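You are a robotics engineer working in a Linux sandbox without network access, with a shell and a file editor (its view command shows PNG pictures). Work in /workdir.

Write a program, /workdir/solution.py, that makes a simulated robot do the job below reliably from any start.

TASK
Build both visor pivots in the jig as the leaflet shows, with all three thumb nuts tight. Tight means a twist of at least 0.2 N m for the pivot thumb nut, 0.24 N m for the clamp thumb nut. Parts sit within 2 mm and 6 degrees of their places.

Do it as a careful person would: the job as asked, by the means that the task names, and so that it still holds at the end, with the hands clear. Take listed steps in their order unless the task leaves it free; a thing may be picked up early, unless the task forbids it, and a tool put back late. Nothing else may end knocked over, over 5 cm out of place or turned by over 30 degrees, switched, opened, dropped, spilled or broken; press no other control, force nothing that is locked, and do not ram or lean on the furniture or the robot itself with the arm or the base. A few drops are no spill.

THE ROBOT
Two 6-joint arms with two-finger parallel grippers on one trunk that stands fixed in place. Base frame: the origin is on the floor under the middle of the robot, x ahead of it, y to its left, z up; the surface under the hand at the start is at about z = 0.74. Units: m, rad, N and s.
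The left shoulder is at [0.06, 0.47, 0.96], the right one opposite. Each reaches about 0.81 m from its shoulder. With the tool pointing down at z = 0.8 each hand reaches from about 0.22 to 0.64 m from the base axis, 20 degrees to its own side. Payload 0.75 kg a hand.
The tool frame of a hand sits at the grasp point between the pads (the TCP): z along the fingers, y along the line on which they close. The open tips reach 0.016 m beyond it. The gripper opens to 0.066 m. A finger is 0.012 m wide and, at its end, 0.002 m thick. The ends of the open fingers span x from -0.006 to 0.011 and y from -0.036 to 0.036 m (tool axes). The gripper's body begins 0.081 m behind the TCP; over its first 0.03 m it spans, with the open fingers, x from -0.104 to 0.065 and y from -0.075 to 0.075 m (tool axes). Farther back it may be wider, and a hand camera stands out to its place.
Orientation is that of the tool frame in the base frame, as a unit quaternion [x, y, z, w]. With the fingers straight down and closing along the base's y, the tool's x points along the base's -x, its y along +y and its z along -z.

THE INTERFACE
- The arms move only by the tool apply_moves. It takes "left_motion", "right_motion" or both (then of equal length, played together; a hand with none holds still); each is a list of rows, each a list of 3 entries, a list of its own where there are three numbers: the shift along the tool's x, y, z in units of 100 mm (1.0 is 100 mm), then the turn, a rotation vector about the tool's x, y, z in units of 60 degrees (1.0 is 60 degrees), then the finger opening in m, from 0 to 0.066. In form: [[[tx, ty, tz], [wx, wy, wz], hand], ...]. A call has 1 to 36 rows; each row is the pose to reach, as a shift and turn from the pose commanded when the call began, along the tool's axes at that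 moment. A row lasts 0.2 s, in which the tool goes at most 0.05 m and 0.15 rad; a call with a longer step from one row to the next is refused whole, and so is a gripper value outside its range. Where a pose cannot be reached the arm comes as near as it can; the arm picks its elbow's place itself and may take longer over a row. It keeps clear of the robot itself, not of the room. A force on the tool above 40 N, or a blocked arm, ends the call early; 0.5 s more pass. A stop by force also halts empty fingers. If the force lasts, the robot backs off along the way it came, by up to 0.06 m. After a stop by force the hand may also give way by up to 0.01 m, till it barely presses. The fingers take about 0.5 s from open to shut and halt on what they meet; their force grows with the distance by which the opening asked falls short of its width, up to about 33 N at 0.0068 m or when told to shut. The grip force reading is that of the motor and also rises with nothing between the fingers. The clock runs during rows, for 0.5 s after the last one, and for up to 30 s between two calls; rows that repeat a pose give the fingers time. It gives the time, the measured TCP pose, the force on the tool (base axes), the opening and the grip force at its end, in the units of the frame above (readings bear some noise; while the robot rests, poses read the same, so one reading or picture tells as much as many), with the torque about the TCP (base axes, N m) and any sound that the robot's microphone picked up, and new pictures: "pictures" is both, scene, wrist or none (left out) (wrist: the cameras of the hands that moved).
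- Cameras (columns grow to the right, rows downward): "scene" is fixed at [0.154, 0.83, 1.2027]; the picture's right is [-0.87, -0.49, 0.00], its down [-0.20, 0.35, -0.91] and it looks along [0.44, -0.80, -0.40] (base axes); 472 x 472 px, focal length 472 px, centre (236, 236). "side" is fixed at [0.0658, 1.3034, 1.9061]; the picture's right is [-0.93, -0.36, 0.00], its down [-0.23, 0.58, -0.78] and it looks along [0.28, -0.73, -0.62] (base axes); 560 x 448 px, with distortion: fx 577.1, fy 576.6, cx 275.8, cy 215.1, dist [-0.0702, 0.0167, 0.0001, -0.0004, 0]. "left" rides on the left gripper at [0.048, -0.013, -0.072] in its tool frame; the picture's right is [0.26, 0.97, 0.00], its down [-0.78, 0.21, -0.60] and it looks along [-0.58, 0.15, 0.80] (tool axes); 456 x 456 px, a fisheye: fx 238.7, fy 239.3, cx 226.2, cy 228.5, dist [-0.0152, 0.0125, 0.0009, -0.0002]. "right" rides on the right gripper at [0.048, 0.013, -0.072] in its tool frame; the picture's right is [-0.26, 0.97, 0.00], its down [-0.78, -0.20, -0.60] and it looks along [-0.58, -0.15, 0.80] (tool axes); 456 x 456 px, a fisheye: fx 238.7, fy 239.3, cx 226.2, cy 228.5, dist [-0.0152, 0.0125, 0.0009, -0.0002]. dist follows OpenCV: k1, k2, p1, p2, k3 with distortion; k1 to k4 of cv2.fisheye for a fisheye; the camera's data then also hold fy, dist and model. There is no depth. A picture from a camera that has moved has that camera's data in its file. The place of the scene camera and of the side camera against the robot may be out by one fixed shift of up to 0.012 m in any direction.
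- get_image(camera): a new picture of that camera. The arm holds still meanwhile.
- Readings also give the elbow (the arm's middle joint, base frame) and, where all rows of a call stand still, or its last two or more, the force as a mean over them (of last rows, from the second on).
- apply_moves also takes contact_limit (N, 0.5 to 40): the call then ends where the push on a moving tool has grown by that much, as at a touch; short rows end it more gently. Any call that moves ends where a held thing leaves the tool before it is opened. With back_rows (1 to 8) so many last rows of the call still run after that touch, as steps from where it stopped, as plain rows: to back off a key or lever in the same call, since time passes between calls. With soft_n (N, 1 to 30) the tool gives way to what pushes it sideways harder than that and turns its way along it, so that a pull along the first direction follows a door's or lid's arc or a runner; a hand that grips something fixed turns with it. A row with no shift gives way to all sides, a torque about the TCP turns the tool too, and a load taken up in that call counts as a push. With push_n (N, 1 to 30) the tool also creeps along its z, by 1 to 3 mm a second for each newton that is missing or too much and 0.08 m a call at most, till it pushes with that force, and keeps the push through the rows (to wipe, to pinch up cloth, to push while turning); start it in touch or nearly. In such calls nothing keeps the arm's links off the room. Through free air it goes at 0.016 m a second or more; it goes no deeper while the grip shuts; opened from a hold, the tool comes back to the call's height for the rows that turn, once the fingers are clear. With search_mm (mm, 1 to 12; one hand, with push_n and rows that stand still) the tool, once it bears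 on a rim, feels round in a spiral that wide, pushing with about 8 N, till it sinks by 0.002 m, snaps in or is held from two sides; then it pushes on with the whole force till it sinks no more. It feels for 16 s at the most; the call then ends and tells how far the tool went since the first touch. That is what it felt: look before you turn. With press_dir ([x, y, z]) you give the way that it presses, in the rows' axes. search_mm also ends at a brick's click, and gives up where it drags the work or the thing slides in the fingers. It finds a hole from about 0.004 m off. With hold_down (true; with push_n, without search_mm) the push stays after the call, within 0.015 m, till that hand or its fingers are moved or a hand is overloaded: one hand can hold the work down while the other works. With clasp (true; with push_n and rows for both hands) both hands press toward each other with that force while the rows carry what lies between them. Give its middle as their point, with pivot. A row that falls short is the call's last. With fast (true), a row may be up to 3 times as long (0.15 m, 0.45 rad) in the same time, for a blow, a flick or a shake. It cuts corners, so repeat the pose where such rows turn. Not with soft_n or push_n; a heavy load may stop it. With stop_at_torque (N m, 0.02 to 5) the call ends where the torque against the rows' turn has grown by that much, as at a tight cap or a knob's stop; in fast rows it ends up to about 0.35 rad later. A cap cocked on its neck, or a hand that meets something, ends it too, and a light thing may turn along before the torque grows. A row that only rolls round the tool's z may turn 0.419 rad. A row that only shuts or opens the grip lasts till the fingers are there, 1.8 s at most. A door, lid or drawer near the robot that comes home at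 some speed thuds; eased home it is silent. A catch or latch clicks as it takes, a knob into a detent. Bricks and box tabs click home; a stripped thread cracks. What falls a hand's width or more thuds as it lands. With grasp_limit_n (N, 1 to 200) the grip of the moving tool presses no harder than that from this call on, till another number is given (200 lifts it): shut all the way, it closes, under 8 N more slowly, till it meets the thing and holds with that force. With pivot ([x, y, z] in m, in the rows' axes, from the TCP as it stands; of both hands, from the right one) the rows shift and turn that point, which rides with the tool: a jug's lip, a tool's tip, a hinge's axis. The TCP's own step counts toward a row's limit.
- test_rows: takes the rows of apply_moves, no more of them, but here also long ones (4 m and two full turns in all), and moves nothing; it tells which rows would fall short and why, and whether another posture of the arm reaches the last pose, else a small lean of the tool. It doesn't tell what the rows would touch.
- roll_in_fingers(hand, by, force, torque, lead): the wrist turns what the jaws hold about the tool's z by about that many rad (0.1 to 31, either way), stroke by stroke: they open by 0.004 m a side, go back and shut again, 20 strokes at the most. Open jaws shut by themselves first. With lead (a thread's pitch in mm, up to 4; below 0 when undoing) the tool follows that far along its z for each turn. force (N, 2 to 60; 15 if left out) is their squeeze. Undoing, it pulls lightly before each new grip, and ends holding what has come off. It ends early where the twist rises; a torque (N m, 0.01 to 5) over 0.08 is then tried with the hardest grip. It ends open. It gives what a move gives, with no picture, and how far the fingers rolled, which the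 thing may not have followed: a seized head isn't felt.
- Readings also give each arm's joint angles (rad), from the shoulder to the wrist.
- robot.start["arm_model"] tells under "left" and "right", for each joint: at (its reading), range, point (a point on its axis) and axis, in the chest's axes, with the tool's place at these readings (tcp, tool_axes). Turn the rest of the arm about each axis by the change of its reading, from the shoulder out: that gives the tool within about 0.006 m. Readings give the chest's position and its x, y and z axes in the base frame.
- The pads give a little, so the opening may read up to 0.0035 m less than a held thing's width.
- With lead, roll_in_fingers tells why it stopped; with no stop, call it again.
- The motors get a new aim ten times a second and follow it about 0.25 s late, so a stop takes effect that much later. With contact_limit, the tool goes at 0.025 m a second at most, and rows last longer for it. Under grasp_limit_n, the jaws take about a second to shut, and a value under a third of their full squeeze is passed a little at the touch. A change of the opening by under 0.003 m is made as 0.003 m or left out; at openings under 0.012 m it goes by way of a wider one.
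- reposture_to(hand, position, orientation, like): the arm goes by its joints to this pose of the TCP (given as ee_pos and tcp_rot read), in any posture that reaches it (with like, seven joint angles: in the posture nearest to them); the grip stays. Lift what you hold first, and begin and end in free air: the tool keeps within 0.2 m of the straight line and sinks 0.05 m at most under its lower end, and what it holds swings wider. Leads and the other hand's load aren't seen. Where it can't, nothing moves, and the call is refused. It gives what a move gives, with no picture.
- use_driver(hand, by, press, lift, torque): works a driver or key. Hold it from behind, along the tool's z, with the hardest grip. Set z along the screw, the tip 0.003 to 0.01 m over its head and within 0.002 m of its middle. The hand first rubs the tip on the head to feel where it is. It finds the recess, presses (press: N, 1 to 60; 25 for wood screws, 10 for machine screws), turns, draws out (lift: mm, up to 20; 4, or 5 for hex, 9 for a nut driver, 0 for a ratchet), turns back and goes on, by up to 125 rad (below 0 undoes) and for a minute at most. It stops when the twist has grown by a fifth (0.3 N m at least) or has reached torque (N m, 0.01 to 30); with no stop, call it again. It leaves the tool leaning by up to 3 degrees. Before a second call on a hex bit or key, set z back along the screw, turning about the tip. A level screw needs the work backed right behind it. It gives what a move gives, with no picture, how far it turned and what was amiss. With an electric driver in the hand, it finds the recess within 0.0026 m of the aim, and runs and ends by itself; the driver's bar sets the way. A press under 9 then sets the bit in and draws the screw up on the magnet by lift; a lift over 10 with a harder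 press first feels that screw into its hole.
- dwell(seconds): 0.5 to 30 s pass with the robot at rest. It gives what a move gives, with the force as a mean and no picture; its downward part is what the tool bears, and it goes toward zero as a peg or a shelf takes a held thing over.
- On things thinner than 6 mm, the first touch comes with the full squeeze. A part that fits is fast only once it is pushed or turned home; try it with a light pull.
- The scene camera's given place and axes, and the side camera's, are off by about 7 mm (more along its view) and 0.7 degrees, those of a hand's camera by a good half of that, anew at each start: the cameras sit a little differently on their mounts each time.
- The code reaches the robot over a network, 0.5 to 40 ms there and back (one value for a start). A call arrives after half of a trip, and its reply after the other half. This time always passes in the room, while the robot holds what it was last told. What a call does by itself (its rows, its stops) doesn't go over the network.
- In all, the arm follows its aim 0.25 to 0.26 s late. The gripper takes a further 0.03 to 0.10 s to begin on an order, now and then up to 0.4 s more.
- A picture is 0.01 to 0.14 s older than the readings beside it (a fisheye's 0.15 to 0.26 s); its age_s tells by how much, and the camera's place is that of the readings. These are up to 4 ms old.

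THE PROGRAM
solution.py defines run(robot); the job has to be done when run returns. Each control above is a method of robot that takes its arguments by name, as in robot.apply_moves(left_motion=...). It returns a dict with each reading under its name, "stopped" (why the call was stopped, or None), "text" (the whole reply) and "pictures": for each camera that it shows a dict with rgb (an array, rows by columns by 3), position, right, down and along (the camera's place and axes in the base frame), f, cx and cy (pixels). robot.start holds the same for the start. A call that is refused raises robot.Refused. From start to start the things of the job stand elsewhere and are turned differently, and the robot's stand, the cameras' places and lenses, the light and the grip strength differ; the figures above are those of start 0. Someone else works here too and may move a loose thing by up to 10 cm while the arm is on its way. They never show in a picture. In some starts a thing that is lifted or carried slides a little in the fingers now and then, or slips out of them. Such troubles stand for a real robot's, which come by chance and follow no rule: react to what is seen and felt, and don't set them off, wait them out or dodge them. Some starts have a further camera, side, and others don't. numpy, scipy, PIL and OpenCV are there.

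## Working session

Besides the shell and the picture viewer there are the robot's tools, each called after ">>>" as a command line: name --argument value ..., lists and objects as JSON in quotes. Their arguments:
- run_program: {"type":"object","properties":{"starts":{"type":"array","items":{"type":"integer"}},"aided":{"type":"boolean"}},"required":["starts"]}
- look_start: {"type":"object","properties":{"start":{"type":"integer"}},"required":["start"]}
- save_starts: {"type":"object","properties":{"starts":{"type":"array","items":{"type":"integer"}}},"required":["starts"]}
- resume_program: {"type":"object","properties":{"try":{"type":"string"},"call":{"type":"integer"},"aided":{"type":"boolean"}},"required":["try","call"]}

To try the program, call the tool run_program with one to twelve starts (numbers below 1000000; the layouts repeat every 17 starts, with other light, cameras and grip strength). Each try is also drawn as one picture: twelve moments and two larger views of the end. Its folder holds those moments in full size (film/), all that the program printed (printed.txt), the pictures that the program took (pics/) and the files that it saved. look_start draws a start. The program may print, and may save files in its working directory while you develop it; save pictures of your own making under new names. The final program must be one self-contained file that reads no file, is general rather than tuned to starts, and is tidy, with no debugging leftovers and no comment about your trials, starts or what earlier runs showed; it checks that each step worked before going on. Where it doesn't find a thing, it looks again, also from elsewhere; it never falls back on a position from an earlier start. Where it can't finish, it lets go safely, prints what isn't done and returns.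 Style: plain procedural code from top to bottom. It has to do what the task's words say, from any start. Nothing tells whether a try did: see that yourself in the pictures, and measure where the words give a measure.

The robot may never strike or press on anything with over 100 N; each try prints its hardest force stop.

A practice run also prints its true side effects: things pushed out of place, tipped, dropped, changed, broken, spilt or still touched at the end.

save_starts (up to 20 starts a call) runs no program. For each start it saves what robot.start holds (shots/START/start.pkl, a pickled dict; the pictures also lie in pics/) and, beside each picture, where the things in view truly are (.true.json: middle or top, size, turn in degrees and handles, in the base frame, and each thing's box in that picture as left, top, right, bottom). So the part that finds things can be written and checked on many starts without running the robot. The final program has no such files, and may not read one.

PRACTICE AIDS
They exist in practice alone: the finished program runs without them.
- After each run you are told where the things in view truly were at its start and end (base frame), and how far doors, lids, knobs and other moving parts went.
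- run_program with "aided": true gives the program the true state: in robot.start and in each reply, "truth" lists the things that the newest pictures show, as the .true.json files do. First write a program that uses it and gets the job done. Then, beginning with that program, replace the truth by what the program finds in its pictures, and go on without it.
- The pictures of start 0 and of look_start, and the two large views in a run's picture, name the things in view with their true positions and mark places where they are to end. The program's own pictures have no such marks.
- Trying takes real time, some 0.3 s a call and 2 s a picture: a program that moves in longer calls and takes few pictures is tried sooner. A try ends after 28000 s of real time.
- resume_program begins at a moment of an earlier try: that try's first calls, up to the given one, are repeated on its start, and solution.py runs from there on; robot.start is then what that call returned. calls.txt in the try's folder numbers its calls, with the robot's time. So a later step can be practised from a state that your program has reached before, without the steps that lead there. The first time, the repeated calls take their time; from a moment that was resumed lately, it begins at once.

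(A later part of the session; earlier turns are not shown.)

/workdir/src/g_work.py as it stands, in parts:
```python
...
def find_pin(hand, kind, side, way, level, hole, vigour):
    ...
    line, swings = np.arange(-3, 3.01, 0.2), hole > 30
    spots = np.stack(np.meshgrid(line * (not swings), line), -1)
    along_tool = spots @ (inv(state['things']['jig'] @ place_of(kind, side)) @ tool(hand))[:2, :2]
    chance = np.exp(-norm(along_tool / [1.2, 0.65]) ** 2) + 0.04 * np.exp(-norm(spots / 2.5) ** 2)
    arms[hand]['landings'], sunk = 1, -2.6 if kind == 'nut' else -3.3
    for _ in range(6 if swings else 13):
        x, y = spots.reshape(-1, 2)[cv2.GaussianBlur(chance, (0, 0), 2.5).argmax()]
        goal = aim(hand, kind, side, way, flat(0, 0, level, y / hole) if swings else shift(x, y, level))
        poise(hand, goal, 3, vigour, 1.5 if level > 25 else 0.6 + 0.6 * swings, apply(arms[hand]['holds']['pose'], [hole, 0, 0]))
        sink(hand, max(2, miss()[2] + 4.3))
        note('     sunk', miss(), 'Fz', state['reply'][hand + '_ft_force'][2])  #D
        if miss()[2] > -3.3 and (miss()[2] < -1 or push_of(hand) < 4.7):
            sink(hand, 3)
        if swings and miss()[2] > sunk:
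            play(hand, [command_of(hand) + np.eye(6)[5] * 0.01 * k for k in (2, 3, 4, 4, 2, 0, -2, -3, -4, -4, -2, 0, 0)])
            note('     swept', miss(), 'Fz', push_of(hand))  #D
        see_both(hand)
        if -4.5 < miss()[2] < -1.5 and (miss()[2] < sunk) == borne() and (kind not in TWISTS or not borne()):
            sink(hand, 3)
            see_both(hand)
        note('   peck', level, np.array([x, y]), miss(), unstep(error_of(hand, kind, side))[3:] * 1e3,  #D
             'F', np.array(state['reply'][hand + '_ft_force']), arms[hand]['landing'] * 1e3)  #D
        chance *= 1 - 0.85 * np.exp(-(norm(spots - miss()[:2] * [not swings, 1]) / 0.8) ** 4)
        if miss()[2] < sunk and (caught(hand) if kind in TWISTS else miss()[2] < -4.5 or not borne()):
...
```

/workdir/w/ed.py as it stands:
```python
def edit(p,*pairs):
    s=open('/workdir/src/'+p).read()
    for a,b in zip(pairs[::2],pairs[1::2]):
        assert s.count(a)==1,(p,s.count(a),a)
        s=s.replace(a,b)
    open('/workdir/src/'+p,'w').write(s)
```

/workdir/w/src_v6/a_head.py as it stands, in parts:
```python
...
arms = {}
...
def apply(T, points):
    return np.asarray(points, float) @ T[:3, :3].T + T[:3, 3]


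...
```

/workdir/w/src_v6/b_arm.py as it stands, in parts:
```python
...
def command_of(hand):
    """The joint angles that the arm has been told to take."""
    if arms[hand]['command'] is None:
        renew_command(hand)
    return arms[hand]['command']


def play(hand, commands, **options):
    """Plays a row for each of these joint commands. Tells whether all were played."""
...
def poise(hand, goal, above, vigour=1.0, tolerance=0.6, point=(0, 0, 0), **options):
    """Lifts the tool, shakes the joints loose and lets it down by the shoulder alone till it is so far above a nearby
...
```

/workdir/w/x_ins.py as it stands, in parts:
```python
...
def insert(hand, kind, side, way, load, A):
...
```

```bash
cd /workdir; export OMP_NUM_THREADS=1 OPENBLAS_NUM_THREADS=1; cat w/data.py | head -60; sed -n 1,190p src/f_grip.py
```

```text
import pickle,cv2,numpy as np,glob,sys
sys.path.insert(0,'/workdir/w')
from mont import mont
def load(run):
    D=pickle.load(open(f'/workdir/runs/{run}/log.pkl','rb'))
    for e in D['log']: e['view']['rgb']=cv2.imdecode(e['view'].pop('png'),1)
    return D
def lib(*files):
    g={'note':print,'keep':lambda *a,**k:None};files=files or sorted(glob.glob('/workdir/src/[a-z]_*.py'))
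    for f in files: exec(compile(open(f).read(),f,'exec'),g)
    return g
np.set_printoptions(suppress=True,precision=1,linewidth=220)
NAMES={'pivot jig':'jig','back plate':'plate','ratchet wheel':'wheel','pawl':'pawl','buffer':'buffer','release catch':'catch','pivot cover':'cover','pivot thumb nut':'nut','clamp thumb nut':'clamp'}
def draw(g,view,items,s=3,crop=True,pad=14,gam=.7,size=None,dots=True):
    U=[]
    for kind,T in items:
        rows=g['visible_edges'](kind,T,view,[i for i in items if i[1] is not T]);u=g['project'](view,g['apply'](g['inv'](g['camera'](view))@T,rows[:,:3]));U.append(u)
    u=np.concatenate(U) if U else np.zeros((0,2))
    a,b=(np.maximum(U[0].min(0)-pad,0).astype(int),np.minimum(U[0].max(0)+pad,455).astype(int)) if crop else (np.zeros(2,int),np.array([456,456]))
    if (b-a).min()<5: a,b=np.zeros(2,int),np.array([456,456])
    if size: s=size/(b-a).max()
    im=cv2.resize(view['rgb'][a[1]:b[1],a[0]:b[0],::-1],None,fx=s,fy=s,interpolation=cv2.INTER_CUBIC);im=((im/255.)**gam*255).astype(np.uint8)
    fr=g['is_free'](g['prepare'](view),u)
    for p,f in zip((u-a+.5)*s-.5,fr) if dots else (): cv2.circle(im,(int(round(p[0])),int(round(p[1]))),1 if s>3.5 else 0,(255,0,255) if f else (0,255,0),-1)
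    return im
def setup(g,D):
    g['state'].clear();g['arms'].clear()
    for h in ('left','right'): g['set_up_arm'](h,D['start'])
def truths(D):
    T={}
    for L in [D['start'].get('truth')]+[e['truth'] for e in D['log']]:
        for t in L or []:
            if not any(n==t['name'] and np.linalg.norm(np.array(c)-t['centre'])<.01 for n,c in T): T[t['name'],tuple(t['centre'])]=t
    return list(T.values())
def calibrated(g,r):
    D=load(r);setup(g,D);er,th,fr=pickle.load(open(f'/workdir/runs/{r}/cal.pkl','rb'));g['state']['front']=fr
    for h in er:g['arms'][h].update(er[h])
    return D,th
RUNS=[r.split('/')[-1] for r in sorted(glob.glob('/workdir/runs/00[78]_*'))]
def restore(g,D):
    g['arms'].clear();g['arms'].update(D['arms']);g['state'].clear();g['state'].update(D['state'])
    for h in ('left','right'): g['balance_colours'](h,[e['view'] for e in D['log'] if e['tag']=='survey' and e['view']['hand']==h][:9])


# ---------------------------------------------------------------- planning grips and resting places

# For each part: where along it the pads take it, how high over its foot the fingertips end, its width there.
GRIPS = dict(plate=(13.5, 3.0, 53.3), clamp=(0, 5.5, 31.5), pawl=(-2, 3.5, 11.8), buffer=(0, 3.2, 12.5),
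             catch=(13.5, 3.5, 12.0), wheel=(0, 3.3, 36.5), cover=(4, 2.8, 54.2), nut=(0, 3.5, 25.0))
HOUSING = np.array(list(product((-109, 70), (-80, 80), (-76, -146))))    # the gripper's body and its way in
HOUSING_PLANES = solid(HOUSING)
CELL = 2.5
CORNER = np.array([150, -750])
TAKEN = 99


def use(hand):
    """Gets the other arm out of this hand's way."""
    park(HANDS[hand == 'left'])


def standing(skip=None):
    """All that stands on the table, as (kind, pose)."""
    jig = state['things']['jig']
    return [('board', state['things'][hand]) for hand in HANDS] + [('jig', jig)] * (skip != 'jig') \
        + [(kind, jig @ T) for kind, T in state['built'] if skip != 'jig'] \
        + [(part['kind'], part['pose']) for part in state['loose'] if part is not skip]


def hand_points(opening):
    """Points on the fingers."""
    blade = FINGER[0].reshape(2, 2, 2, 3)
    blade = np.array([blade[0] + (blade[1] - blade[0]) * k for k in (0, 0.07, 0.2, 0.4, 0.7, 1)])
    points = np.concatenate([(blade[:, 0] + (blade[:, 1] - blade[:, 0]) * k).reshape(-1, 3) for k in (0, 0.5, 1)])
    points = points + [0, opening / 2, 0]
    return np.r_[points, points * [1, -1, 1]]


def room(T, opening, things):
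    """How near the hand comes to the table or to these things."""
    points = apply(T, np.r_[hand_points(opening), HOUSING])
    gaps, low = [points[:, 2].min() - TABLE], apply(T, HOUSING)[:, 2].min() < TABLE + 66
    for kind, U in things:
        if low:
            gaps.append(-depth_in(HOUSING_PLANES, apply(inv(T) @ U, SHAPES[kind]['edges'][::3, :3])).max())
        if norm(U[:2, 3] - T[:2, 3]) < 2 * SHAPES[kind]['size'] + 120:
            bodies = SHAPES[kind]['solids'] if is_over('jig', U[:3, 3]) else [SHAPES[kind]['hull']]
            gaps += [-depth_in(planes, apply(inv(U), points)).max() for planes in bodies]
    return min(gaps)


def grip_on(kind, spin, pitch=0.0, roll=0.0, x=None):
    """The tool's pose in the part's frame, with the part in the middle of the pads."""
    return flat(GRIPS[kind][0] if x is None else x, 0, GRIPS[kind][1] + 2.5, spin) @ DOWN @ turn(y=pitch) \
        @ turn(x=roll) @ shift(-4, 0, 2.5 - TIP)


def spins(kind):
    return np.radians(np.arange(0, 360, 15 if SHAPES[kind].get('round') else 180))


def reachable(hand, T, limit=REACH - 10):
    """Whether the hand gets to a pose and to the place above it, with some turn of the wrist to spare."""
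    if any(stretch(hand, U) > limit or not clear_of_trunk(U) for U in (T, T @ shift(z=-30))):
        return False
    q = posture(hand, T)
    return q is not None and abs(q[5]) < HIGHEST[5] - 0.2


def free_opening(T, width, things):
    """The opening with which the hand best gets down to a grip, and the room that it then has."""
    openings = [min(OPEN, width + extra) for extra in (14, 10, 7)]
    return max(((o, min(2.5, room(T, o, things), (o - width) / 2 - 2.5)) for o in openings), key=lambda c: c[1])


def floor_plan(skip):
    """The height of the free surfaces over the table, and TAKEN elsewhere."""
    plan = np.zeros((260, 600), np.uint8)
    for kind, T in standing(skip):
        outline = cv2.convexHull(cells_of(apply(T, SHAPES[kind]['corners']))[:, ::-1].astype(np.int32))
        cv2.fillConvexPoly(plan, outline, 8 if kind == 'board' else TAKEN)
    return plan


def cells_of(points):
    return np.round((points[..., :2] - CORNER) / CELL).astype(int).clip(0, (259, 599))


def footprint(kind, margin):
    """Points that cover a part's outline, widened by a margin."""
    low, high = SHAPES[kind]['corners'].min(0) - margin, SHAPES[kind]['corners'].max(0) + margin
    xs, ys = (np.linspace(a, b, int((b - a) / 7) + 2) for a, b in zip(low[:2], high[:2]))
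    points = np.array([(x, y, 0) for x in xs for y in ys])
    return points[norm(points) < high[0] + 1] if SHAPES[kind].get('round') else points


def resting_places(part, takers):
    """Poses in which a part would lie flat and free where one of these hands reaches it from straight above."""
    kind, plan, front = part['kind'], floor_plan(part if part['flat'] else None), state['front']
    sides = [state['things'][hand][1, 3] for hand in HANDS]
    grid = np.array([(x, y, 0) for x in np.arange(front + 30, front + 290, 8.0)
                     for y in np.arange(sides[1] - 100, sides[0] + 100, 8.0)])
    far = np.min([norm((grid - arms[hand]['shoulder'])[:, :2]) for hand in takers], 0)
    grid, places = grid[(far < REACH - 24) & (far > 290)], []
    for margin in (24, 15):
        for yaw in np.radians(np.arange(0, 360, 15)):
            U = turn(z=yaw) @ shift(-GRIPS[kind][0])
            points = grid[:, None] + apply(U, footprint(kind, margin))
            heights = plan[tuple(np.moveaxis(cells_of(points), -1, 0))]
            good = (np.ptp(heights, axis=1) == 0) & (heights[:, 0] < TAKEN) & (points[..., 0].min(1) > front)
            cost = norm(grid[:, :2] - middle_of(part)[:2]) + 300 * (margin < 20) + 2 * (TRUNK + 80 - grid[:, 0]).clip(0)
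            places += [(cost[k], shift(*grid[k, :2], TABLE + heights[k, 0].item()) @ U) for k in np.flatnonzero(good)]
    return np.array([T for _, T in sorted(places, key=lambda pair: pair[0])]).reshape(-1, 4, 4)


def rough_grips(part):
    """All ways to take a part as it lies, the plainest first: (tool in the part's frame, width)."""
    kind, found = part['kind'], []
    x, _, width = GRIPS[kind]
    places, asides = [(spin, x, width, 0) for spin in spins(kind)], (0, 3, -3) if width < 13 else (0,)
    if kind in ('pawl', 'catch'):
        middle, length = SHAPES[kind]['middle'][0], np.ptp(SHAPES[kind]['corners'][:, 0])
        places += [(spin, middle + d, width, 0.1) for spin in spins(kind) for d in (-5, 5)]
        places += [(spin + np.pi / 2, middle, length, 0.5) for spin in spins(kind)]
    if kind in ('plate', 'cover'):
        places += [(spin, other, width, 0.2) for spin in spins(kind) for other in (-8, 26, 42)]
    for spin, x, width, cost in places:
        for pitch in np.radians(np.arange(-135, 225, 7.5)):
            for roll in [0] + [k * 3 / width for k in (-1, 1)]:
                G = grip_on(kind, spin, pitch, roll, x)
                lean = tilt_of(part['pose'] @ G @ DOWN)
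                if lean < 0.9:
                    total = cost + lean + tilt_of(G @ DOWN) + abs(roll) * width / 8
                    found += [(total + abs(d) / 15, G @ shift(d), width) for d in asides]
    return [(G, width) for _, G, width in sorted(found, key=lambda c: c[0])]


def plan_move(part, takers):
    """A way to take a part and lay it down flat for one of the takers: (hand, grip, opening, tool at the end)."""
    things, grips = standing(part), rough_grips(part)
    nearest = sorted(HANDS, key=lambda h: norm(middle_of(part) - arms[h]['shoulder']))
    for goals in (resting_places(part, takers), resting_places(part, nearest[:1])):
        for needed in (2.0, 0.7):
            for hand in nearest:
                for G, width in grips:
                    if stretch(hand, part['pose'] @ G) > REACH - 10:
                        continue
                    opening, gap = free_opening(part['pose'] @ G, width, things)
                    if gap < needed:
                        G = G @ shift(z=-1.5)
                        opening, gap = free_opening(part['pose'] @ G, width, things)
                    if gap < needed or not reachable(hand, part['pose'] @ G):
                        continue
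                    end = way_down(hand, goals @ righted(part['kind'], G), opening, things)
                    if end is not None:
                        return hand, G, opening, end
    return None


def way_down(hand, ends, opening, things):
    """An early one of these poses of the tool that the hand reaches with room to let go, or None."""
    far = norm((ends @ [0, 0, -WRIST, 1])[:, :3] - arms[hand]['shoulder'])
    ends = ends[(far < REACH - 20) & (far > 300)][:200:5]
    return next((T for T in ends if reachable(hand, T) and room(T, opening, things) > 1), None)


def righted(kind, G):
    """The tool's pose to a resting place when it sets a part down as upright as the hand's lean allows."""
    lean, pad = tilt_of(G @ DOWN), apply(G, [4, 0, TIP - 2.5])
    axis = unit(np.cross(G[:3, 2], [0, 0, -1]))
    U = shift(*pad) @ turn(*axis * max(0, lean - 0.8)) @ shift(*-pad)
    tips = apply(U @ G, hand_points(15))[:, 2].min()
    return shift(z=max(1 - lowest(kind, U), 2.2 - tips)) @ U @ G


def plan_drag(part, hand):
    """A way to draw a part toward the shoulder with shut fingers behind it: (poses of the tool, shift), or None."""
    middle, things, found = middle_of(part), standing(part), []
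    points, inward = apply(part['pose'], SHAPES[part['kind']]['edges'][:, :3]), arms[hand]['shoulder'] - middle
    for slant, height in product(np.arange(-1, 1.1, 0.2), (2.5, 10.5)):
        U = flat(*middle[:2], TABLE + height, np.arctan2(inward[1], inward[0]) + slant)
        along, aside, up = apply(inv(U), points).T
        path = [within_reach(hand, U @ flat(along[abs(aside) < 12].min() + x, 0, TIP, np.pi) @ DOWN, REACH - 14)
                for x in range(-22, 51, 12)]
        if up[abs(aside) < 12].max() > 3 and all(reachable(hand, T, REACH) and room(T, 0, things) > 1 for T in path):
            rub = max(depth_in(SHAPES[kind]['hull'], apply(inv(T), points + U[:3, 0] * d)).max()
                      for kind, T in things for d in (20, 40, 60))
            found.append((max(rub, 0) + 3 * abs(slant) + height / 2, path, 57 * U[:3, 0]))
    return min(found, key=lambda c: c[0])[1:] if found else None


# ---------------------------------------------------------------- taking and laying down
```

```bash
cd /workdir; export OMP_NUM_THREADS=1 OPENBLAS_NUM_THREADS=1; sed -n 190,330p src/f_grip.py; ls runs | grep '^00[78]'; sed 's#/workdir/src/#/workdir/w/src_v6/#g' w/t_plan.py > w/t_plan6.py; for r in $(ls runs | grep '^00[78]'); do n=${r##*start}; if [ $((n%17)) = 4 ]; then python w/t_plan6.py $r; fi; done
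```

```text
# ---------------------------------------------------------------- taking and laying down

def settle_at(hand, goal, tolerance=1.2):
    """Moves to a pose, and again while it has come to rest off it with nothing in its way.
    Tells whether it has got there; if not, it draws back."""
    for k in range(4):
        free = move(hand, goal, pace=14, rest=1)
        gap = pose_gap(goal, tool(hand))[:3]
        note('   again ' if k else '   arrive', gap, 'Fz', push_of(hand))  #D
        if not free or abs(gap).max() < tolerance or gap[2] < -4 and push_of(hand) > 6.5:
            break
    if norm(gap) > tolerance + 3:
        draw_back(hand)
    return norm(gap) <= tolerance + 3


def in_hand(hand, view, slack=1.0):
    """Fits the held part to a view of the fingers, also where it may have slid in them. Gives the fit's score."""
    hold, view = arms[hand]['holds'], dict(prepare(view), q=None)
    kind, expected = hold['kind'], hold['pose']
    spread = np.array([2, 1, 0.5, 0.01, 0.03, 0.02]) * slack
    if SHAPES[kind].get('round'):
        expected = expected @ turn(z=-yaw_of(DOWN @ expected))
        spread[5] = 0.001
    starts = [expected, slide(kind, [expected], view, 12)[0][1]]
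    result = max((fit(kind, T, [view], spread, prior=expected) for T in starts), key=lambda r: r['score'])
    if result['score'] < hold['score'] - 0.15:
        pads = shift(4, 0, TIP - 2.5)
        starts = [shift(z=z) @ pads @ turn(y=a) @ inv(pads) @ expected for z in (-3, 0, 3, 6) for a in (-0.15, 0, 0.15)]
        slid = max((fit(kind, T, [view], spread * [1, 1, 2, 1, 2, 1]) for _, T in slide(kind, starts, view, 16)[:6]),
                   key=lambda r: r['score'])
        note('   SLID', unstep(inv(expected) @ slid['pose']) * [1, 1, 1, 1e3, 1e3, 1e3], slid['score'], result['score'])  #D
        result = slid if slid['score'] > result['score'] + 0.1 else result
    note('   in hand', kind, unstep(inv(expected) @ result['pose']) * [1, 1, 1, 1e3, 1e3, 1e3],  #D
         round(result['score'], 2), round(result['seen'], 2), 'gap %.1f' % gap_of(hand))  #D
    hold.update(pose=result['pose'], score=max(hold['score'], result['score']))
    return result['score']


def take(hand, part, G, opening):
    """Picks a part up with the grip G. Tells whether the hand has it."""
    kind = part['kind']
    use(hand)
    arms[hand]['opening'] = opening
    travel(hand, part['pose'] @ G @ shift(z=-30))
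    renew_command(hand)
    view, swing = in_colour(kind, take_view(hand)), 0.001 if SHAPES[kind].get('round') else 0.05
    start = slide(kind, [part['pose']], view, 16)[0][1]
    level, free = (fit_in_colour(kind, start, [view], [4, 4, z, tilt, tilt, swing], reaches=(3, 3, 2, 2, 1.5))
                   for z, tilt in ((0.1, 0.002), (2, 0.015)))
    result = free if free['score'] > level['score'] + 0.12 else level
    keep('hover', view, kind=kind, pose=result['pose'])  #D
    note('take', hand, kind, unstep(inv(part['pose']) @ result['pose']) * [1, 1, 1, 1e3, 1e3, 1e3],  #D
         round(result['score'], 2))  #D
    if result['score'] < 0.42 or norm((result['pose'] - part['pose'])[:3, 3]) > 7:
        return False
    part['pose'] = result['pose']
    if not settle_at(hand, part['pose'] @ G):
        return False
    set_fingers(hand, 0, pictures='wrist', grasp_limit_n=200)
    held = inv(tool(hand)) @ shift(z=1.1) @ part['pose']       # the pads lift a part a little as they shut
    held[1, 3] -= apply(held, [apply(G, [4, 0, TIP - 2.5])[0], 0, 5])[1]
    view = take_view(hand)
    arms[hand]['holds'] = dict(kind=kind, pose=held, gap=gap_of(hand), score=0)
    state['loose'] = [other for other in state['loose'] if other is not part]
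    gripped = gap_of(hand) > 4 and in_hand(hand, view) > 0.23
    keep('closed', view, kind=kind, held=arms[hand]['holds']['pose'])  #D
    if gripped:
        draw_back(hand)
    else:
        let_go(hand, opening)
    return gripped


def let_go(hand, opening):
    """Opens the fingers and draws them back from what they held."""
    if arms[hand]['holds']:
        release(hand)
    set_fingers(hand, min(OPEN, opening))
    draw_back(hand)


def put_down(hand, end, opening):
    travel(hand, end @ shift(z=-30))
    move(hand, end, pace=14, rest=1)
    let_go(hand, opening)


def draw_near(part):
    """Draws a part toward the nearer shoulder."""
    hand = min(HANDS, key=lambda h: norm(middle_of(part) - arms[h]['shoulder']))
    plan = plan_drag(part, hand)
    if plan is None:
        raise Trouble('there is no way to take the %s' % part['kind'])
    path, d = plan
    note('drag', hand, part['kind'], show(path[0] @ DOWN), d)  #D
    use(hand)
    set_fingers(hand, 0, grasp_limit_n=200)
    travel(hand, path[0] @ shift(z=-30))
    if not settle_at(hand, path[0], 2):
        return
    move(hand, *path[1:], pace=8, rest=1)
    note('   dragged', pose_gap(path[-1], tool(hand))[:3])  #D
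    move(hand, shift(*d[:2] / -8, 3) @ tool(hand))
    draw_back(hand)
    part['pose'] = shift(*d) @ part['pose']


def lay_aside(part, takers):
    """Lays a part down flat and free, if it can be where one of the takers reaches it. With no grip, draws it nearer."""
    plan = plan_move(part, takers)
    if plan is None:
        return draw_near(part)
    hand, G, opening, end = plan
    note('lay aside', hand, part['kind'], 'grip', show(G @ DOWN), 'to', show(end @ DOWN))  #D
    if take(hand, part, G, opening):
        put_down(hand, end, opening)


def free_hand(hand):
    """After a mishap: lays down what the hand holds, or lets go where it is, and lifts it clear."""
    hold = arms[hand]['holds']
    if hold:
        draw_back(hand)
        part, opening = dict(kind=hold['kind'], pose=tool(hand) @ hold['pose'], flat=True), min(OPEN, hold['gap'] + 10)
        end = way_down(hand, resting_places(part, [hand]) @ righted(hold['kind'], inv(hold['pose'])), opening, standing())
        if end is None:
            raise Trouble('there is no room to lay down the %s' % hold['kind'])
        put_down(hand, end, opening)
    elif tool(hand)[2, 3] < CLEAR - 40:
        let_go(hand, gap_of(hand) + 9)
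007_start0
007_start1
008_start19
008_start20
008_start21
008_start22
008_start24
008_start25
008_start26
008_start27
008_start29
008_start30
008_start31
008_start32
 4 front 287.5 [517.  36. 167.] ['r-69,-47', 'r PUSH end1 -0.90 lean0.50', 'r-87,-63'] [398. -27. 116.] in 10 2.1s
     pla:L pla:R cla:R paw:R paw:L buf:L buf:R cat:R cat:L whe:L whe:R cov:R cov:NONE nut:L nut:R
```

```bash
cd /workdir; export OMP_NUM_THREADS=1 OPENBLAS_NUM_THREADS=1; cat w/lint.py; cat src/dev.py; awk 'length>120 && !/#D$/ {print FILENAME": "FNR": "length}' src/*.py; cat build.py
```

```text
import ast, sys, builtins, symtable, inspect, importlib.util, os
src=open('/workdir/solution.py').read()
top=symtable.symtable(src,'s','exec')
glob={s.get_name() for s in top.get_symbols() if s.is_assigned() or s.is_imported() or s.is_namespace()}
used=set()
def walk(t):
    for s in t.get_symbols():
        if s.is_referenced() and (s.is_global() or t is top):
            used.add(s.get_name())
            if s.get_name() not in glob and not hasattr(builtins,s.get_name()): print('UNDEFINED',s.get_name(),'in',t.get_name())
    for c in t.get_children(): walk(c)
walk(top)
print('unused:',sorted(glob-used))
tree=ast.parse(src)
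defs={n.name:n for n in tree.body if isinstance(n,ast.FunctionDef)}
for n in ast.walk(tree):
    if isinstance(n,ast.Call) and isinstance(n.func,ast.Name) and n.func.id in defs:
        a=defs[n.func.id].args
        if any(isinstance(x,ast.Starred) for x in n.args) or any(k.arg is None for k in n.keywords): continue
        names=[x.arg for x in a.args]; need=len(names)-len(a.defaults)
        given=set(names[:len(n.args)])|{k.arg for k in n.keywords}
        if (len(n.args)>len(names) and not a.vararg) or not set(names[:need])<=given or (not a.kwarg and not given<=set(names)|{x.arg for x in a.kwonlyargs}): print('BAD CALL',n.func.id,n.lineno)
print('long lines',[i+1 for i,l in enumerate(src.split('\n')) if len(l)>124 and not l.endswith('#D')][:20])


import pickle, time, traceback
LOG = []; TRUTH = {}; MOVES = []; SNAPS = {}
DBG = open('dbg.txt', 'w')
np.set_printoptions(suppress=True, precision=1, linewidth=220)
def note(*a):
    print('[%d %.0fs]' % (state.get('calls', 0), state['reply']['time']), *a, file=DBG, flush=True)
_call = call
def call(control, **arguments):
    state['calls'] = state.get('calls', 0) + 1
    r = _call(control, **arguments)
    extra = [l for l in r['text'].split('\n') if not l.startswith(('left_', 'right_', 'time', 'chest', 'left joints', 'right joints', 'stops so far'))]
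    if extra or r['stopped']: note('  >', control, extra)
    for t in r.get('truth') or []: pass
    return r
def keep(tag, view, **more):
    v = {k: view[k] for k in ('hand', 'q', 'gap', 'lens')}
    v['png'] = cv2.imencode('.png', view['rgb'])[1]
    LOG.append(dict(tag=tag, view=v, call=state['calls'], truth=state['reply'].get('truth'), **more))
_run = run
def run(robot):
    try:
        _run(robot)
    except Exception:
        traceback.print_exc(file=DBG); traceback.print_exc(limit=-2)
    s = dict(robot.start); s['pictures'] = {k: v for k, v in s['pictures'].items() if k in HANDS}
    pickle.dump(dict(start=s, log=LOG, moves=MOVES, snaps=SNAPS, arms=arms, state={k: v for k, v in state.items() if k not in ('robot', 'reply', 'views')}), open('log.pkl', 'wb'))
    DBG.flush()
NAMES={'back plate':'plate','ratchet wheel':'wheel','pawl':'pawl','buffer':'buffer','release catch':'catch','pivot cover':'cover','pivot thumb nut':'nut','clamp thumb nut':'clamp'}
OFF=dict(plate=8,cover=18,pawl=-13.3,catch=20)
def show(T): return np.r_[T[:3,3],np.degrees(yaw_of(T)),np.degrees(tilt_of(T))]
def true_pose(t): return flat(t['centre'][0]*1e3,t['centre'][1]*1e3,t['foot_top_z'][0]*1e3,np.radians(t['yaw']))@shift(-OFF.get(NAMES.get(t['name']),0))
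def true_parts():
    J=[true_pose(t) for t in TRUTH.values() if t['name']=='pivot jig'][0];d=state['things']['jig'][:3,3]-J[:3,3];out=[]
    for t in list(TRUTH.values())[::-1]:
        if t['name'] in NAMES and not any(p['kind']==NAMES[t['name']] and norm(p['pose'][:3,3]-true_pose(t)[:3,3])<110 for p in out):
            out.append(dict(kind=NAMES[t['name']],pose=shift(*d)@true_pose(t),flat=True))
    return out
def report(kind,side):
    L=state['reply'].get('truth') or [];J=[t for t in L if t['name']=='pivot jig']
    if not J: return
    J=true_pose(J[0])
    if abs(wrap(yaw_of(J)-yaw_of(state['things']['jig'])))>1.5: J=J@turn(z=np.pi)
    c=[(unstep(inv(J@place_of(kind,side))@true_pose(t))*[1,1,1,57.3,57.3,57.3],t['tilt']) for t in L if NAMES.get(t['name'])==kind]
    if c: note('TRUE',kind,side,*min(c,key=lambda d:norm(d[0][:3])))
def snap(label):
    SNAPS[state['calls']] = pickle.dumps((arms, {k: v for k, v in state.items() if k not in ('robot', 'reply', 'views')})); note('=====', label)
src/d_find.py: 156: 124
src/dev.py: 13: 151
src/dev.py: 28: 179
src/dev.py: 30: 180
src/dev.py: 33: 152
src/dev.py: 37: 133
src/dev.py: 45: 131
src/dev.py: 48: 144
src/f_grip.py: 299: 121
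src/f_grip.py: 315: 122
src/g_work.py: 184: 121
src/g_work.py: 331: 129
src/g_work.py: 337: 122
"""python build.py final|dev [files...]"""
import sys,re,glob
mode=sys.argv[1]
files=sys.argv[2:] or sorted(glob.glob('src/[a-z]_*.py'))
text=''.join(open(f).read() for f in files)
if mode=='final': text=''.join(l for l in text.splitlines(True) if not l.rstrip().endswith('#D'))
else: text+=open('src/dev.py').read()
open('solution.py','w').write(text);compile(text,'solution.py','exec');print(len(text.splitlines()),'lines')
```

```bash
cd /workdir; cat src/a_head.py src/b_arm.py
```

```text
"""Builds two visor pivots in their jig. Lengths are in mm, angles in rad, poses are 4 x 4 matrices."""
from itertools import product

import cv2
import numpy as np
from scipy.spatial import ConvexHull
from scipy.spatial.transform import Rotation

HANDS = ('left', 'right')
TABLE = 740.0
state = {}
arms = {}


# ---------------------------------------------------------------- poses

def shift(x=0.0, y=0.0, z=0.0):
    T = np.eye(4)
    T[:3, 3] = x, y, z
    return T


def turn(x=0.0, y=0.0, z=0.0):
    T = np.eye(4)
    T[:3, :3] = cv2.Rodrigues(np.array([x, y, z], float))[0]
    return T


def step(d):
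    """The pose made of the shift d[:3] and the rotation vector d[3:]."""
    return shift(*d[:3]) @ turn(*d[3:])


def unstep(T):
    return np.r_[T[:3, 3], Rotation.from_matrix(T[:3, :3]).as_rotvec()]


def inv(T):
    U = np.eye(4)
    U[:3, :3] = T[:3, :3].T
    U[:3, 3] = -T[:3, :3].T @ T[:3, 3]
    return U


def apply(T, points):
    return np.asarray(points, float) @ T[:3, :3].T + T[:3, 3]


def norm(v):
    return np.linalg.norm(v, axis=-1)


def unit(v):
    return v / np.maximum(norm(v), 1e-9)[..., None]


def wrap(angle):
    return (angle + np.pi) % (2 * np.pi) - np.pi


def yaw_of(T):
    return np.arctan2(T[1, 0] - T[0, 1], T[0, 0] + T[1, 1])


def tilt_of(T):
    return np.arccos(np.clip(T[2, 2], -1, 1))


def flat(x, y, z, yaw=0.0):
    return shift(x, y, z) @ turn(z=yaw)


DOWN = turn(y=np.pi)


# ---------------------------------------------------------------- arms

JOINTS = [0, 1, 3, 4, 5, 6]
SHOULDER = np.eye(6)[1]    # the joint that lowers the whole arm
WRIST = 199.7          # from the wrist's centre to the TCP
REACH = 594.0          # from the shoulder to the wrist's centre
TIP = 15.8             # from the TCP to the fingertips
WRIST_STIFFNESS = 12.5   # N m for each rad that the last joint trails its command
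GIVE = np.array([6, 6, 2.8, 9, 3.6, 0]) / 1e6      # rad by which each joint yields to a torque of 1 N mm
TRUNK = 214.0          # the middle of the gripper's body has to stay ahead of this
OPEN = 66.0
CLEAR = 865.0          # height of the TCP on the way from place to place
LOWEST = np.array([-1.9, -1.2, 0.5, -1.3, 0.2, -2.98])
HIGHEST = np.array([1.9, 1.2, 2.9, 1.3, 2.15, 2.98])


def set_up_arm(hand, start):
    model = start['arm_model'][hand]
    chest = np.array(start['chest position'])
    home = shift(*1000 * (model['tcp'] + chest))
    home[:3, :3] = Rotation.from_matrix(np.array(model['tool_axes']).T).as_matrix()
    points = 1000 * (np.array(model['point']) + chest)[JOINTS]
    arms[hand] = dict(
        home=home, at=np.array(model['at'])[JOINTS], points=points, shoulder=points[1],
        axes=unit(np.array(model['axis'])[JOINTS]),
        sense=np.sign(model['axis'][0][2]),    # of the first and last joints: the arms are mirror images
        mount=inv(read_pose(hand, start)) @ picture_pose(start['pictures'][hand]),
        errors=np.zeros(12),       # of the six joints' readings, and of the camera's mount
        lag=np.array([[-2.5, 6, -0.5, -2, -4, -3], [2.8, 43, 11, 2, 4, 3]]) / 1000,
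        landing=np.array([2, 6, 6, -1, 1, 2]) / 1000, landings=1,
        command=None, opening=OPEN, holds=None)


def forward(hand, q, jacobian=False):
    arm = arms[hand]
    T, axes, points = np.eye(4), [], []
    for axis, point, angle in zip(arm['axes'], arm['points'], q - arm['at']):
        axes.append(T[:3, :3] @ axis)
        points.append(apply(T, point))
        joint = turn(*axis * angle)
        joint[:3, 3] = point - joint[:3, :3] @ point
        T = T @ joint
    T = T @ arm['home']
    if jacobian:
        return T, np.r_[np.cross(axes, T[:3, 3] - points).T, np.transpose(axes)]
    return T


def pose_gap(goal, T):
    return np.r_[goal[:3, 3] - T[:3, 3], cv2.Rodrigues(goal[:3, :3] @ T[:3, :3].T)[0].ravel()]


def inverse(hand, goal, q):
    scale = np.array([1, 1, 1, 300, 300, 300])
    for _ in range(25):
        T, J = forward(hand, q, True)
        J = J * scale[:, None]
        d = np.linalg.solve(J.T @ J + 5 * np.eye(6), J.T @ (pose_gap(goal, T) * scale))
        q = q + d / max(1, abs(d).max() / 0.4)
        if abs(d).max() < 1e-5:
            break
    return q


def stretch(hand, T):
    return norm(apply(T, [0, 0, -WRIST]) - arms[hand]['shoulder'])


def posture(hand, goal):
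    """The true joint angles for a pose of the tool, or None if it is out of reach."""
    if stretch(hand, goal) > REACH:
        return None
    out = apply(goal, [0, 0, -WRIST]) - arms[hand]['shoulder']
    swing = np.arctan2(out[1], out[0])
    swing, roll = arms[hand]['sense'] * np.array([swing, wrap(swing - yaw_of(goal @ DOWN))])
    q = inverse(hand, goal, np.array([swing, 0.5, 1.4, 0, 1.25, roll]))
    q[5] = wrap(q[5])
    read = q - arms[hand]['errors'][:6]
    if (read < LOWEST).any() or (read > HIGHEST).any() or norm(pose_gap(goal, forward(hand, q))) > 0.2:
        return None
    return q


def clear_of_trunk(T):
    return apply(T, [(-60, 0, -125), (0, 43, -70), (0, -43, -70)])[:, 0].min() > TRUNK


def read_pose(hand, reply):
    T = shift(*1000 * np.array(reply[hand + '_ee_pos']))
    T[:3, :3] = Rotation.from_quat(reply[hand + '_tcp_rot']).as_matrix()
    return T


def read_joints(hand):
    """The joint angles that agree best with both the angles and the pose as they read."""
    q = np.array(state['reply'][hand + '_joint angles'])[JOINTS]
    T, J = forward(hand, q, True)
    scale = np.array([1, 1, 1, 200, 200, 200]) / 200
    J = J * scale[:, None]
    gap = pose_gap(read_pose(hand, state['reply']), T) * scale
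    return q + np.linalg.solve(J.T @ J + np.eye(6), J.T @ gap)


def tool(hand):
    """Where the tool truly is."""
    return forward(hand, read_joints(hand) + arms[hand]['errors'][:6])


def gap_of(hand):
    return 1000 * state['reply'][hand + '_opening']


def push_of(hand):
    """The upward force on the tool."""
    return state['reply'][hand + '_ft_force'][2]


def call(control, **arguments):
    state['reply'] = getattr(state['robot'], control)(**arguments)
    return state['reply']


def send(hand, rows, **options):
    """Plays rows, each a step from the pose now commanded, with the opening that the hand has been given."""
    arm = arms[hand]
    motion = [[[float(v) for v in d[:3] / 100], [float(v) for v in d[3:] * 3 / np.pi], float(arm['opening']) / 1000]
              for d in rows]
    reply = call('apply_moves', **{hand + '_motion': motion}, **options)
    if reply['stopped'] or 'short by' in reply['text']:
        arm['command'] = None
    if arm['holds'] and ('left the tool' in reply['text'] or gap_of(hand) < arm['holds']['gap'] - 5):
        raise Trouble('the %s slipped out of the fingers' % release(hand, known=False)['kind'])
    return reply


def release(hand, known=True):
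    """Books what the hand held as a loose part again."""
    hold, arms[hand]['holds'] = arms[hand]['holds'], None
    state['loose'].append(dict(kind=hold['kind'], pose=tool(hand) @ hold['pose'], flat=known))
    return state['loose'][-1]


def renew_command(hand):
    """Tells the arm anew where it is to be, since rows only give steps from there; after a stop, where it is."""
    arm, here = arms[hand], np.clip(read_joints(hand) - 0.012 * SHOULDER, LOWEST - 0.05, HIGHEST + 0.05)
    for q in [here] if arm['command'] is None else [arm['command'], here]:
        T = forward(hand, q)
        try:
            call('reposture_to', hand=hand, position=(T[:3, 3] / 1000).tolist(),
                 orientation=Rotation.from_matrix(T[:3, :3]).as_quat().tolist(), like=np.insert(q, 2, 0).tolist())
        except state['robot'].Refused:
            continue
        arm['command'] = q
        return
    raise Trouble('the %s arm takes no command where it is' % hand)


def command_of(hand):
    """The joint angles that the arm has been told to take."""
    if arms[hand]['command'] is None:
        renew_command(hand)
    return arms[hand]['command']


def play(hand, commands, **options):
    """Plays a row for each of these joint commands. Tells whether all were played."""
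    arm = arms[hand]
    while commands:
        batch, commands = commands[:20], commands[20:]
        origin = inv(forward(hand, command_of(hand)))
        arm['command'] = batch[-1]
        send(hand, [unstep(origin @ forward(hand, q)) for q in batch], **({} if commands else options))
        if arm['command'] is None:
            return False
    return True


def lags(hand, q):
    """How far friction and weight hold the joints off their commands as they rise (first row) and as they fall."""
    reach = norm((apply(forward(hand, q), [0, 0, -WRIST]) - arms[hand]['shoulder'])[:2])
    return arms[hand]['lag'] + np.outer([30e-6, 68e-6], SHOULDER) * (reach - 500)


def bear(hand, goals, load):
    """Leads the tool through nearby poses while it presses straight down as if it were to sink by load more.
    With no load (None) the joints are left in the middle of their friction."""
    offsets, commands = arms[hand]['errors'][:6], []
    q = read_joints(hand) + offsets
    lag = lags(hand, q).mean(0)
    if load is not None:
        give = forward(hand, q, True)[1][2] * [0, 1, 1, 0, 0, 0]
        lag = np.r_[lag[0], lags(hand, q)[0, 1], lag[2:]] + load * give / (give @ give)
    for goal in goals:
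        q = inverse(hand, goal, q)
        commands.append(q - offsets - lag)
    play(hand, commands)


def press_down(hand, distance, load):
    bear(hand, [shift(z=-d) @ tool(hand) for d in np.r_[np.arange(0, distance, 2.5), distance, distance]], load)


def lowered(hand, q, depth):
    """The joint angles with which the shoulder alone has let the tool down by depth."""
    return q - SHOULDER * depth / forward(hand, q, True)[1][2, 1]


def lifted(hand, q, height):
    """The command with which the shoulder, that has come down under the command q, lifts the tool again."""
    return lowered(hand, q, -height) - SHOULDER * np.ptp(lags(hand, q)[:, 1])


def poise(hand, goal, above, vigour=1.0, tolerance=0.6, point=(0, 0, 0), **options):
    """Lifts the tool, shakes the joints loose and lets it down by the shoulder alone till it is so far above a nearby
    goal; and again, while a point that rides with the tool would miss its place there."""
    arm, offsets = arms[hand], arms[hand]['errors'][:6]
    aim = lowered(hand, inverse(hand, goal, read_joints(hand) + offsets), -above) - offsets
    swing = vigour * np.array([12, 0, -20, 20, 20, 20]) / 1000
    for k in range(5):
        q = aim - arm['landing']
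        up = lifted(hand, q, 10 * vigour - above)
        rows = [up + swing * share for share in (1, 1, 0.5, 0.2, 0, 0)] + [(up + 2 * q) / 3, q, q]
        if not play(hand, [(command_of(hand) + rows[0]) / 2] + rows, **options):
            continue
        arm['landings'] += 1
        arm['landing'] += (read_joints(hand) - aim) / min(arm['landings'], 3)
        end = forward(hand, lowered(hand, read_joints(hand) + offsets, tool(hand)[2, 3] - goal[2, 3]))
        note('     poise', (end - goal)[:2] @ np.r_[point, 1], round(tool(hand)[2, 3] - goal[2, 3], 1),  #D
             (read_joints(hand) - q) * 1e3, 'Fz', state['reply'][hand + '_ft_force'][2])  #D
        if norm(apply(end, point) - apply(goal, point)) < tolerance * (1 + k / 5):
            return


def sink(hand, depth, **options):
    """Lets the tool down slowly by the shoulder alone."""
    q = command_of(hand)
    play(hand, [lowered(hand, q, d) for d in np.r_[np.arange(2, depth, 2), depth, depth]], **options)


def roll(hand, angle, **options):
    """Turns the last joint so that the tool rolls to this angle from the middle of its range."""
    arm = arms[hand]
    by = angle - arm['sense'] * command_of(hand)[5]
    arm['command'] = np.r_[arm['command'][:5], arm['sense'] * angle]
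    return send(hand, [np.eye(6)[5] * a for a in np.linspace(0, by, int(abs(by) / 0.41) + 2)[1:]], **options)


def follow(hand, path, rest=0, free=True, **options):
    """Leads the joints through the readings in path, each commanded ahead by what its friction holds back.
    A move through free air also shows how much that is."""
    arm, command = arms[hand], command_of(hand)
    last, run, commands = read_joints(hand), np.zeros(6), []
    lag = lags(hand, last)
    stuck = np.array([np.minimum(lag[0], last - command), np.maximum(lag[1], last - command)])
    before = last, command, arm['lag'].copy()  #D
    for q in path:
        moves = abs(q - last) > 0.0012
        run = np.where(moves, q - last + run * (run * (q - last) > 0), run)
        lag = lags(hand, q)
        aim = np.where(moves, q - np.where(run > 0, *np.where(abs(run) < 0.03, stuck, lag)), command)
        d = unstep(inv(forward(hand, command)) @ forward(hand, aim))
        count = int(max(norm(d[:3]) / 46, norm(d[3:]) / 0.142)) + 1
        commands += [command + (aim - command) * k / count for k in range(1, count + 1)]
        last, command = np.where(moves, q, last), aim
    if not play(hand, commands + [command] * rest, **options):
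        return False
    seen = read_joints(hand) - command
    MOVES.append((hand, before, np.array(path[-3:]), len(path), run, command, read_joints(hand)))  #D
    for side, sign in enumerate((1, -1)):
        change = np.clip(seen - lag[side], -0.012, 0.012) * [0.2, 0.35, 0.15, 0.15, 0.1, 0.2]
        arm['lag'][side] += change * (run * sign > 0.02) * free
    return True


def move(hand, *goals, pace=42.0, rest=0, force=(0, 0, 0), **options):
    """Takes the tool along straight lines through true poses, leading it by what it takes to exert a force."""
    offsets = arms[hand]['errors'][:6]
    q0, path = read_joints(hand) + offsets, []
    for goal in goals:
        q1 = posture(hand, goal)
        if q1 is None:
            raise Trouble('the %s hand cannot reach %s' % (hand, goal[:3, 3].round()))
        start = forward(hand, q0)
        count = int(max(norm(goal[:3, 3] - start[:3, 3]) / pace, norm(unstep(inv(start) @ goal)[3:]) / 0.13)) + 1
        for k in np.arange(1, count + 1) / count:
            q = q0 + (q1 - q0) * k
            T, J = forward(hand, q, True)
            T[:3, 3] = start[:3, 3] + (goal[:3, 3] - start[:3, 3]) * k
            path.append((inverse(hand, T, q) if stretch(hand, T) < REACH + 3 else q) - offsets + GIVE * (force @ J[:3]))
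        q0 = q1
    return follow(hand, path, rest, not any(force), **options)


def within_reach(hand, T, limit=REACH - 8):
    """T, leant outward about its TCP as far as the arm's length asks."""
    out = unit((T[:3, 3] - arms[hand]['shoulder']) * [1, 1, 0])
    for lean in np.arange(0, 1.0, 0.02):
        leant = shift(*T[:3, 3]) @ turn(out[1] * lean, -out[0] * lean) @ shift(*-T[:3, 3]) @ T
        if stretch(hand, leant) < limit:
            break
    return leant


def raised(hand, T, height):
    """The pose straight above T at this height, drawn in toward the shoulder if the arm is too short for it."""
    T = shift(z=max(0.0, height - T[2, 3])) @ T
    inward = unit((arms[hand]['shoulder'] - T[:3, 3]) * [1, 1, 0])
    while stretch(hand, T) > REACH - 1:
        T = shift(*inward) @ T
    return T


def travel(hand, goal, **options):
    """Goes to a pose over the top of everything on the table."""
    for _ in range(2):
        here = tool(hand)
        way = [raised(hand, T, CLEAR) for T in (here, goal) if T[2, 3] < CLEAR - 12]
        if norm(here[:2, 3] - goal[:2, 3]) < 25 and min(here[2, 3], goal[2, 3]) > CLEAR - 45:
            way = []
        if move(hand, *[T for T in way if posture(hand, T) is not None], goal, **options):
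            return
    raise Trouble('the %s arm is stopped on its way' % hand)


def draw_back(hand, distance=34.0, **options):
    """Draws the hand straight back along its fingers."""
    here = tool(hand)
    q = read_joints(hand) + arms[hand]['errors'][:6]
    path = [inverse(hand, here @ shift(z=-d), q) - arms[hand]['errors'][:6] for d in np.r_[2, 6, 11, 20, distance]]
    follow(hand, path, **options)


def set_fingers(hand, opening, rest=1, **options):
    arms[hand]['opening'] = opening
    send(hand, [np.zeros(6)] * (1 + rest), **options)


def park(hand):
    side = np.sign(arms[hand]['shoulder'][1])
    goal = flat(330, 420 * side, 900) @ DOWN
    if norm(tool(hand)[:3, 3] - goal[:3, 3]) > 30:
        travel(hand, goal)


class Trouble(Exception):
    """A step cannot be done."""
```

```bash
cd /workdir; export OMP_NUM_THREADS=1 OPENBLAS_NUM_THREADS=1; python - <<'E'
import sys;sys.path.insert(0,'w')
from ed import edit
edit('g_work.py',
"""        poise(hand, goal, 3, vigour, 1.5 if level > 25 else 0.6 + 0.6 * swings, apply(arms[hand]['holds']['pose'], [hole, 0, 0]))
""","""        tolerance = 1.5 if level > 25 else 0.6 + 0.6 * swings
        poise(hand, goal, 3, vigour, tolerance, apply(arms[hand]['holds']['pose'], [hole, 0, 0]))
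""",
"""            play(hand, [command_of(hand) + np.eye(6)[5] * 0.01 * k for k in (2, 3, 4, 4, 2, 0, -2, -3, -4, -4, -2, 0, 0)])
""","""            sweep = np.array([2, 3, 4, 4, 2, 0, -2, -3, -4, -4, -2, 0, 0]) / 100
            play(hand, [command_of(hand) + np.eye(6)[5] * angle for angle in sweep])
""")
E
python build.py dev; python w/lint.py; cp -r src w/src_v7
```

```text
2238 lines
unused: ['BRASS', 'time', 'true_parts']
long lines [2203, 2218, 2220, 2223, 2227, 2235, 2238]
```

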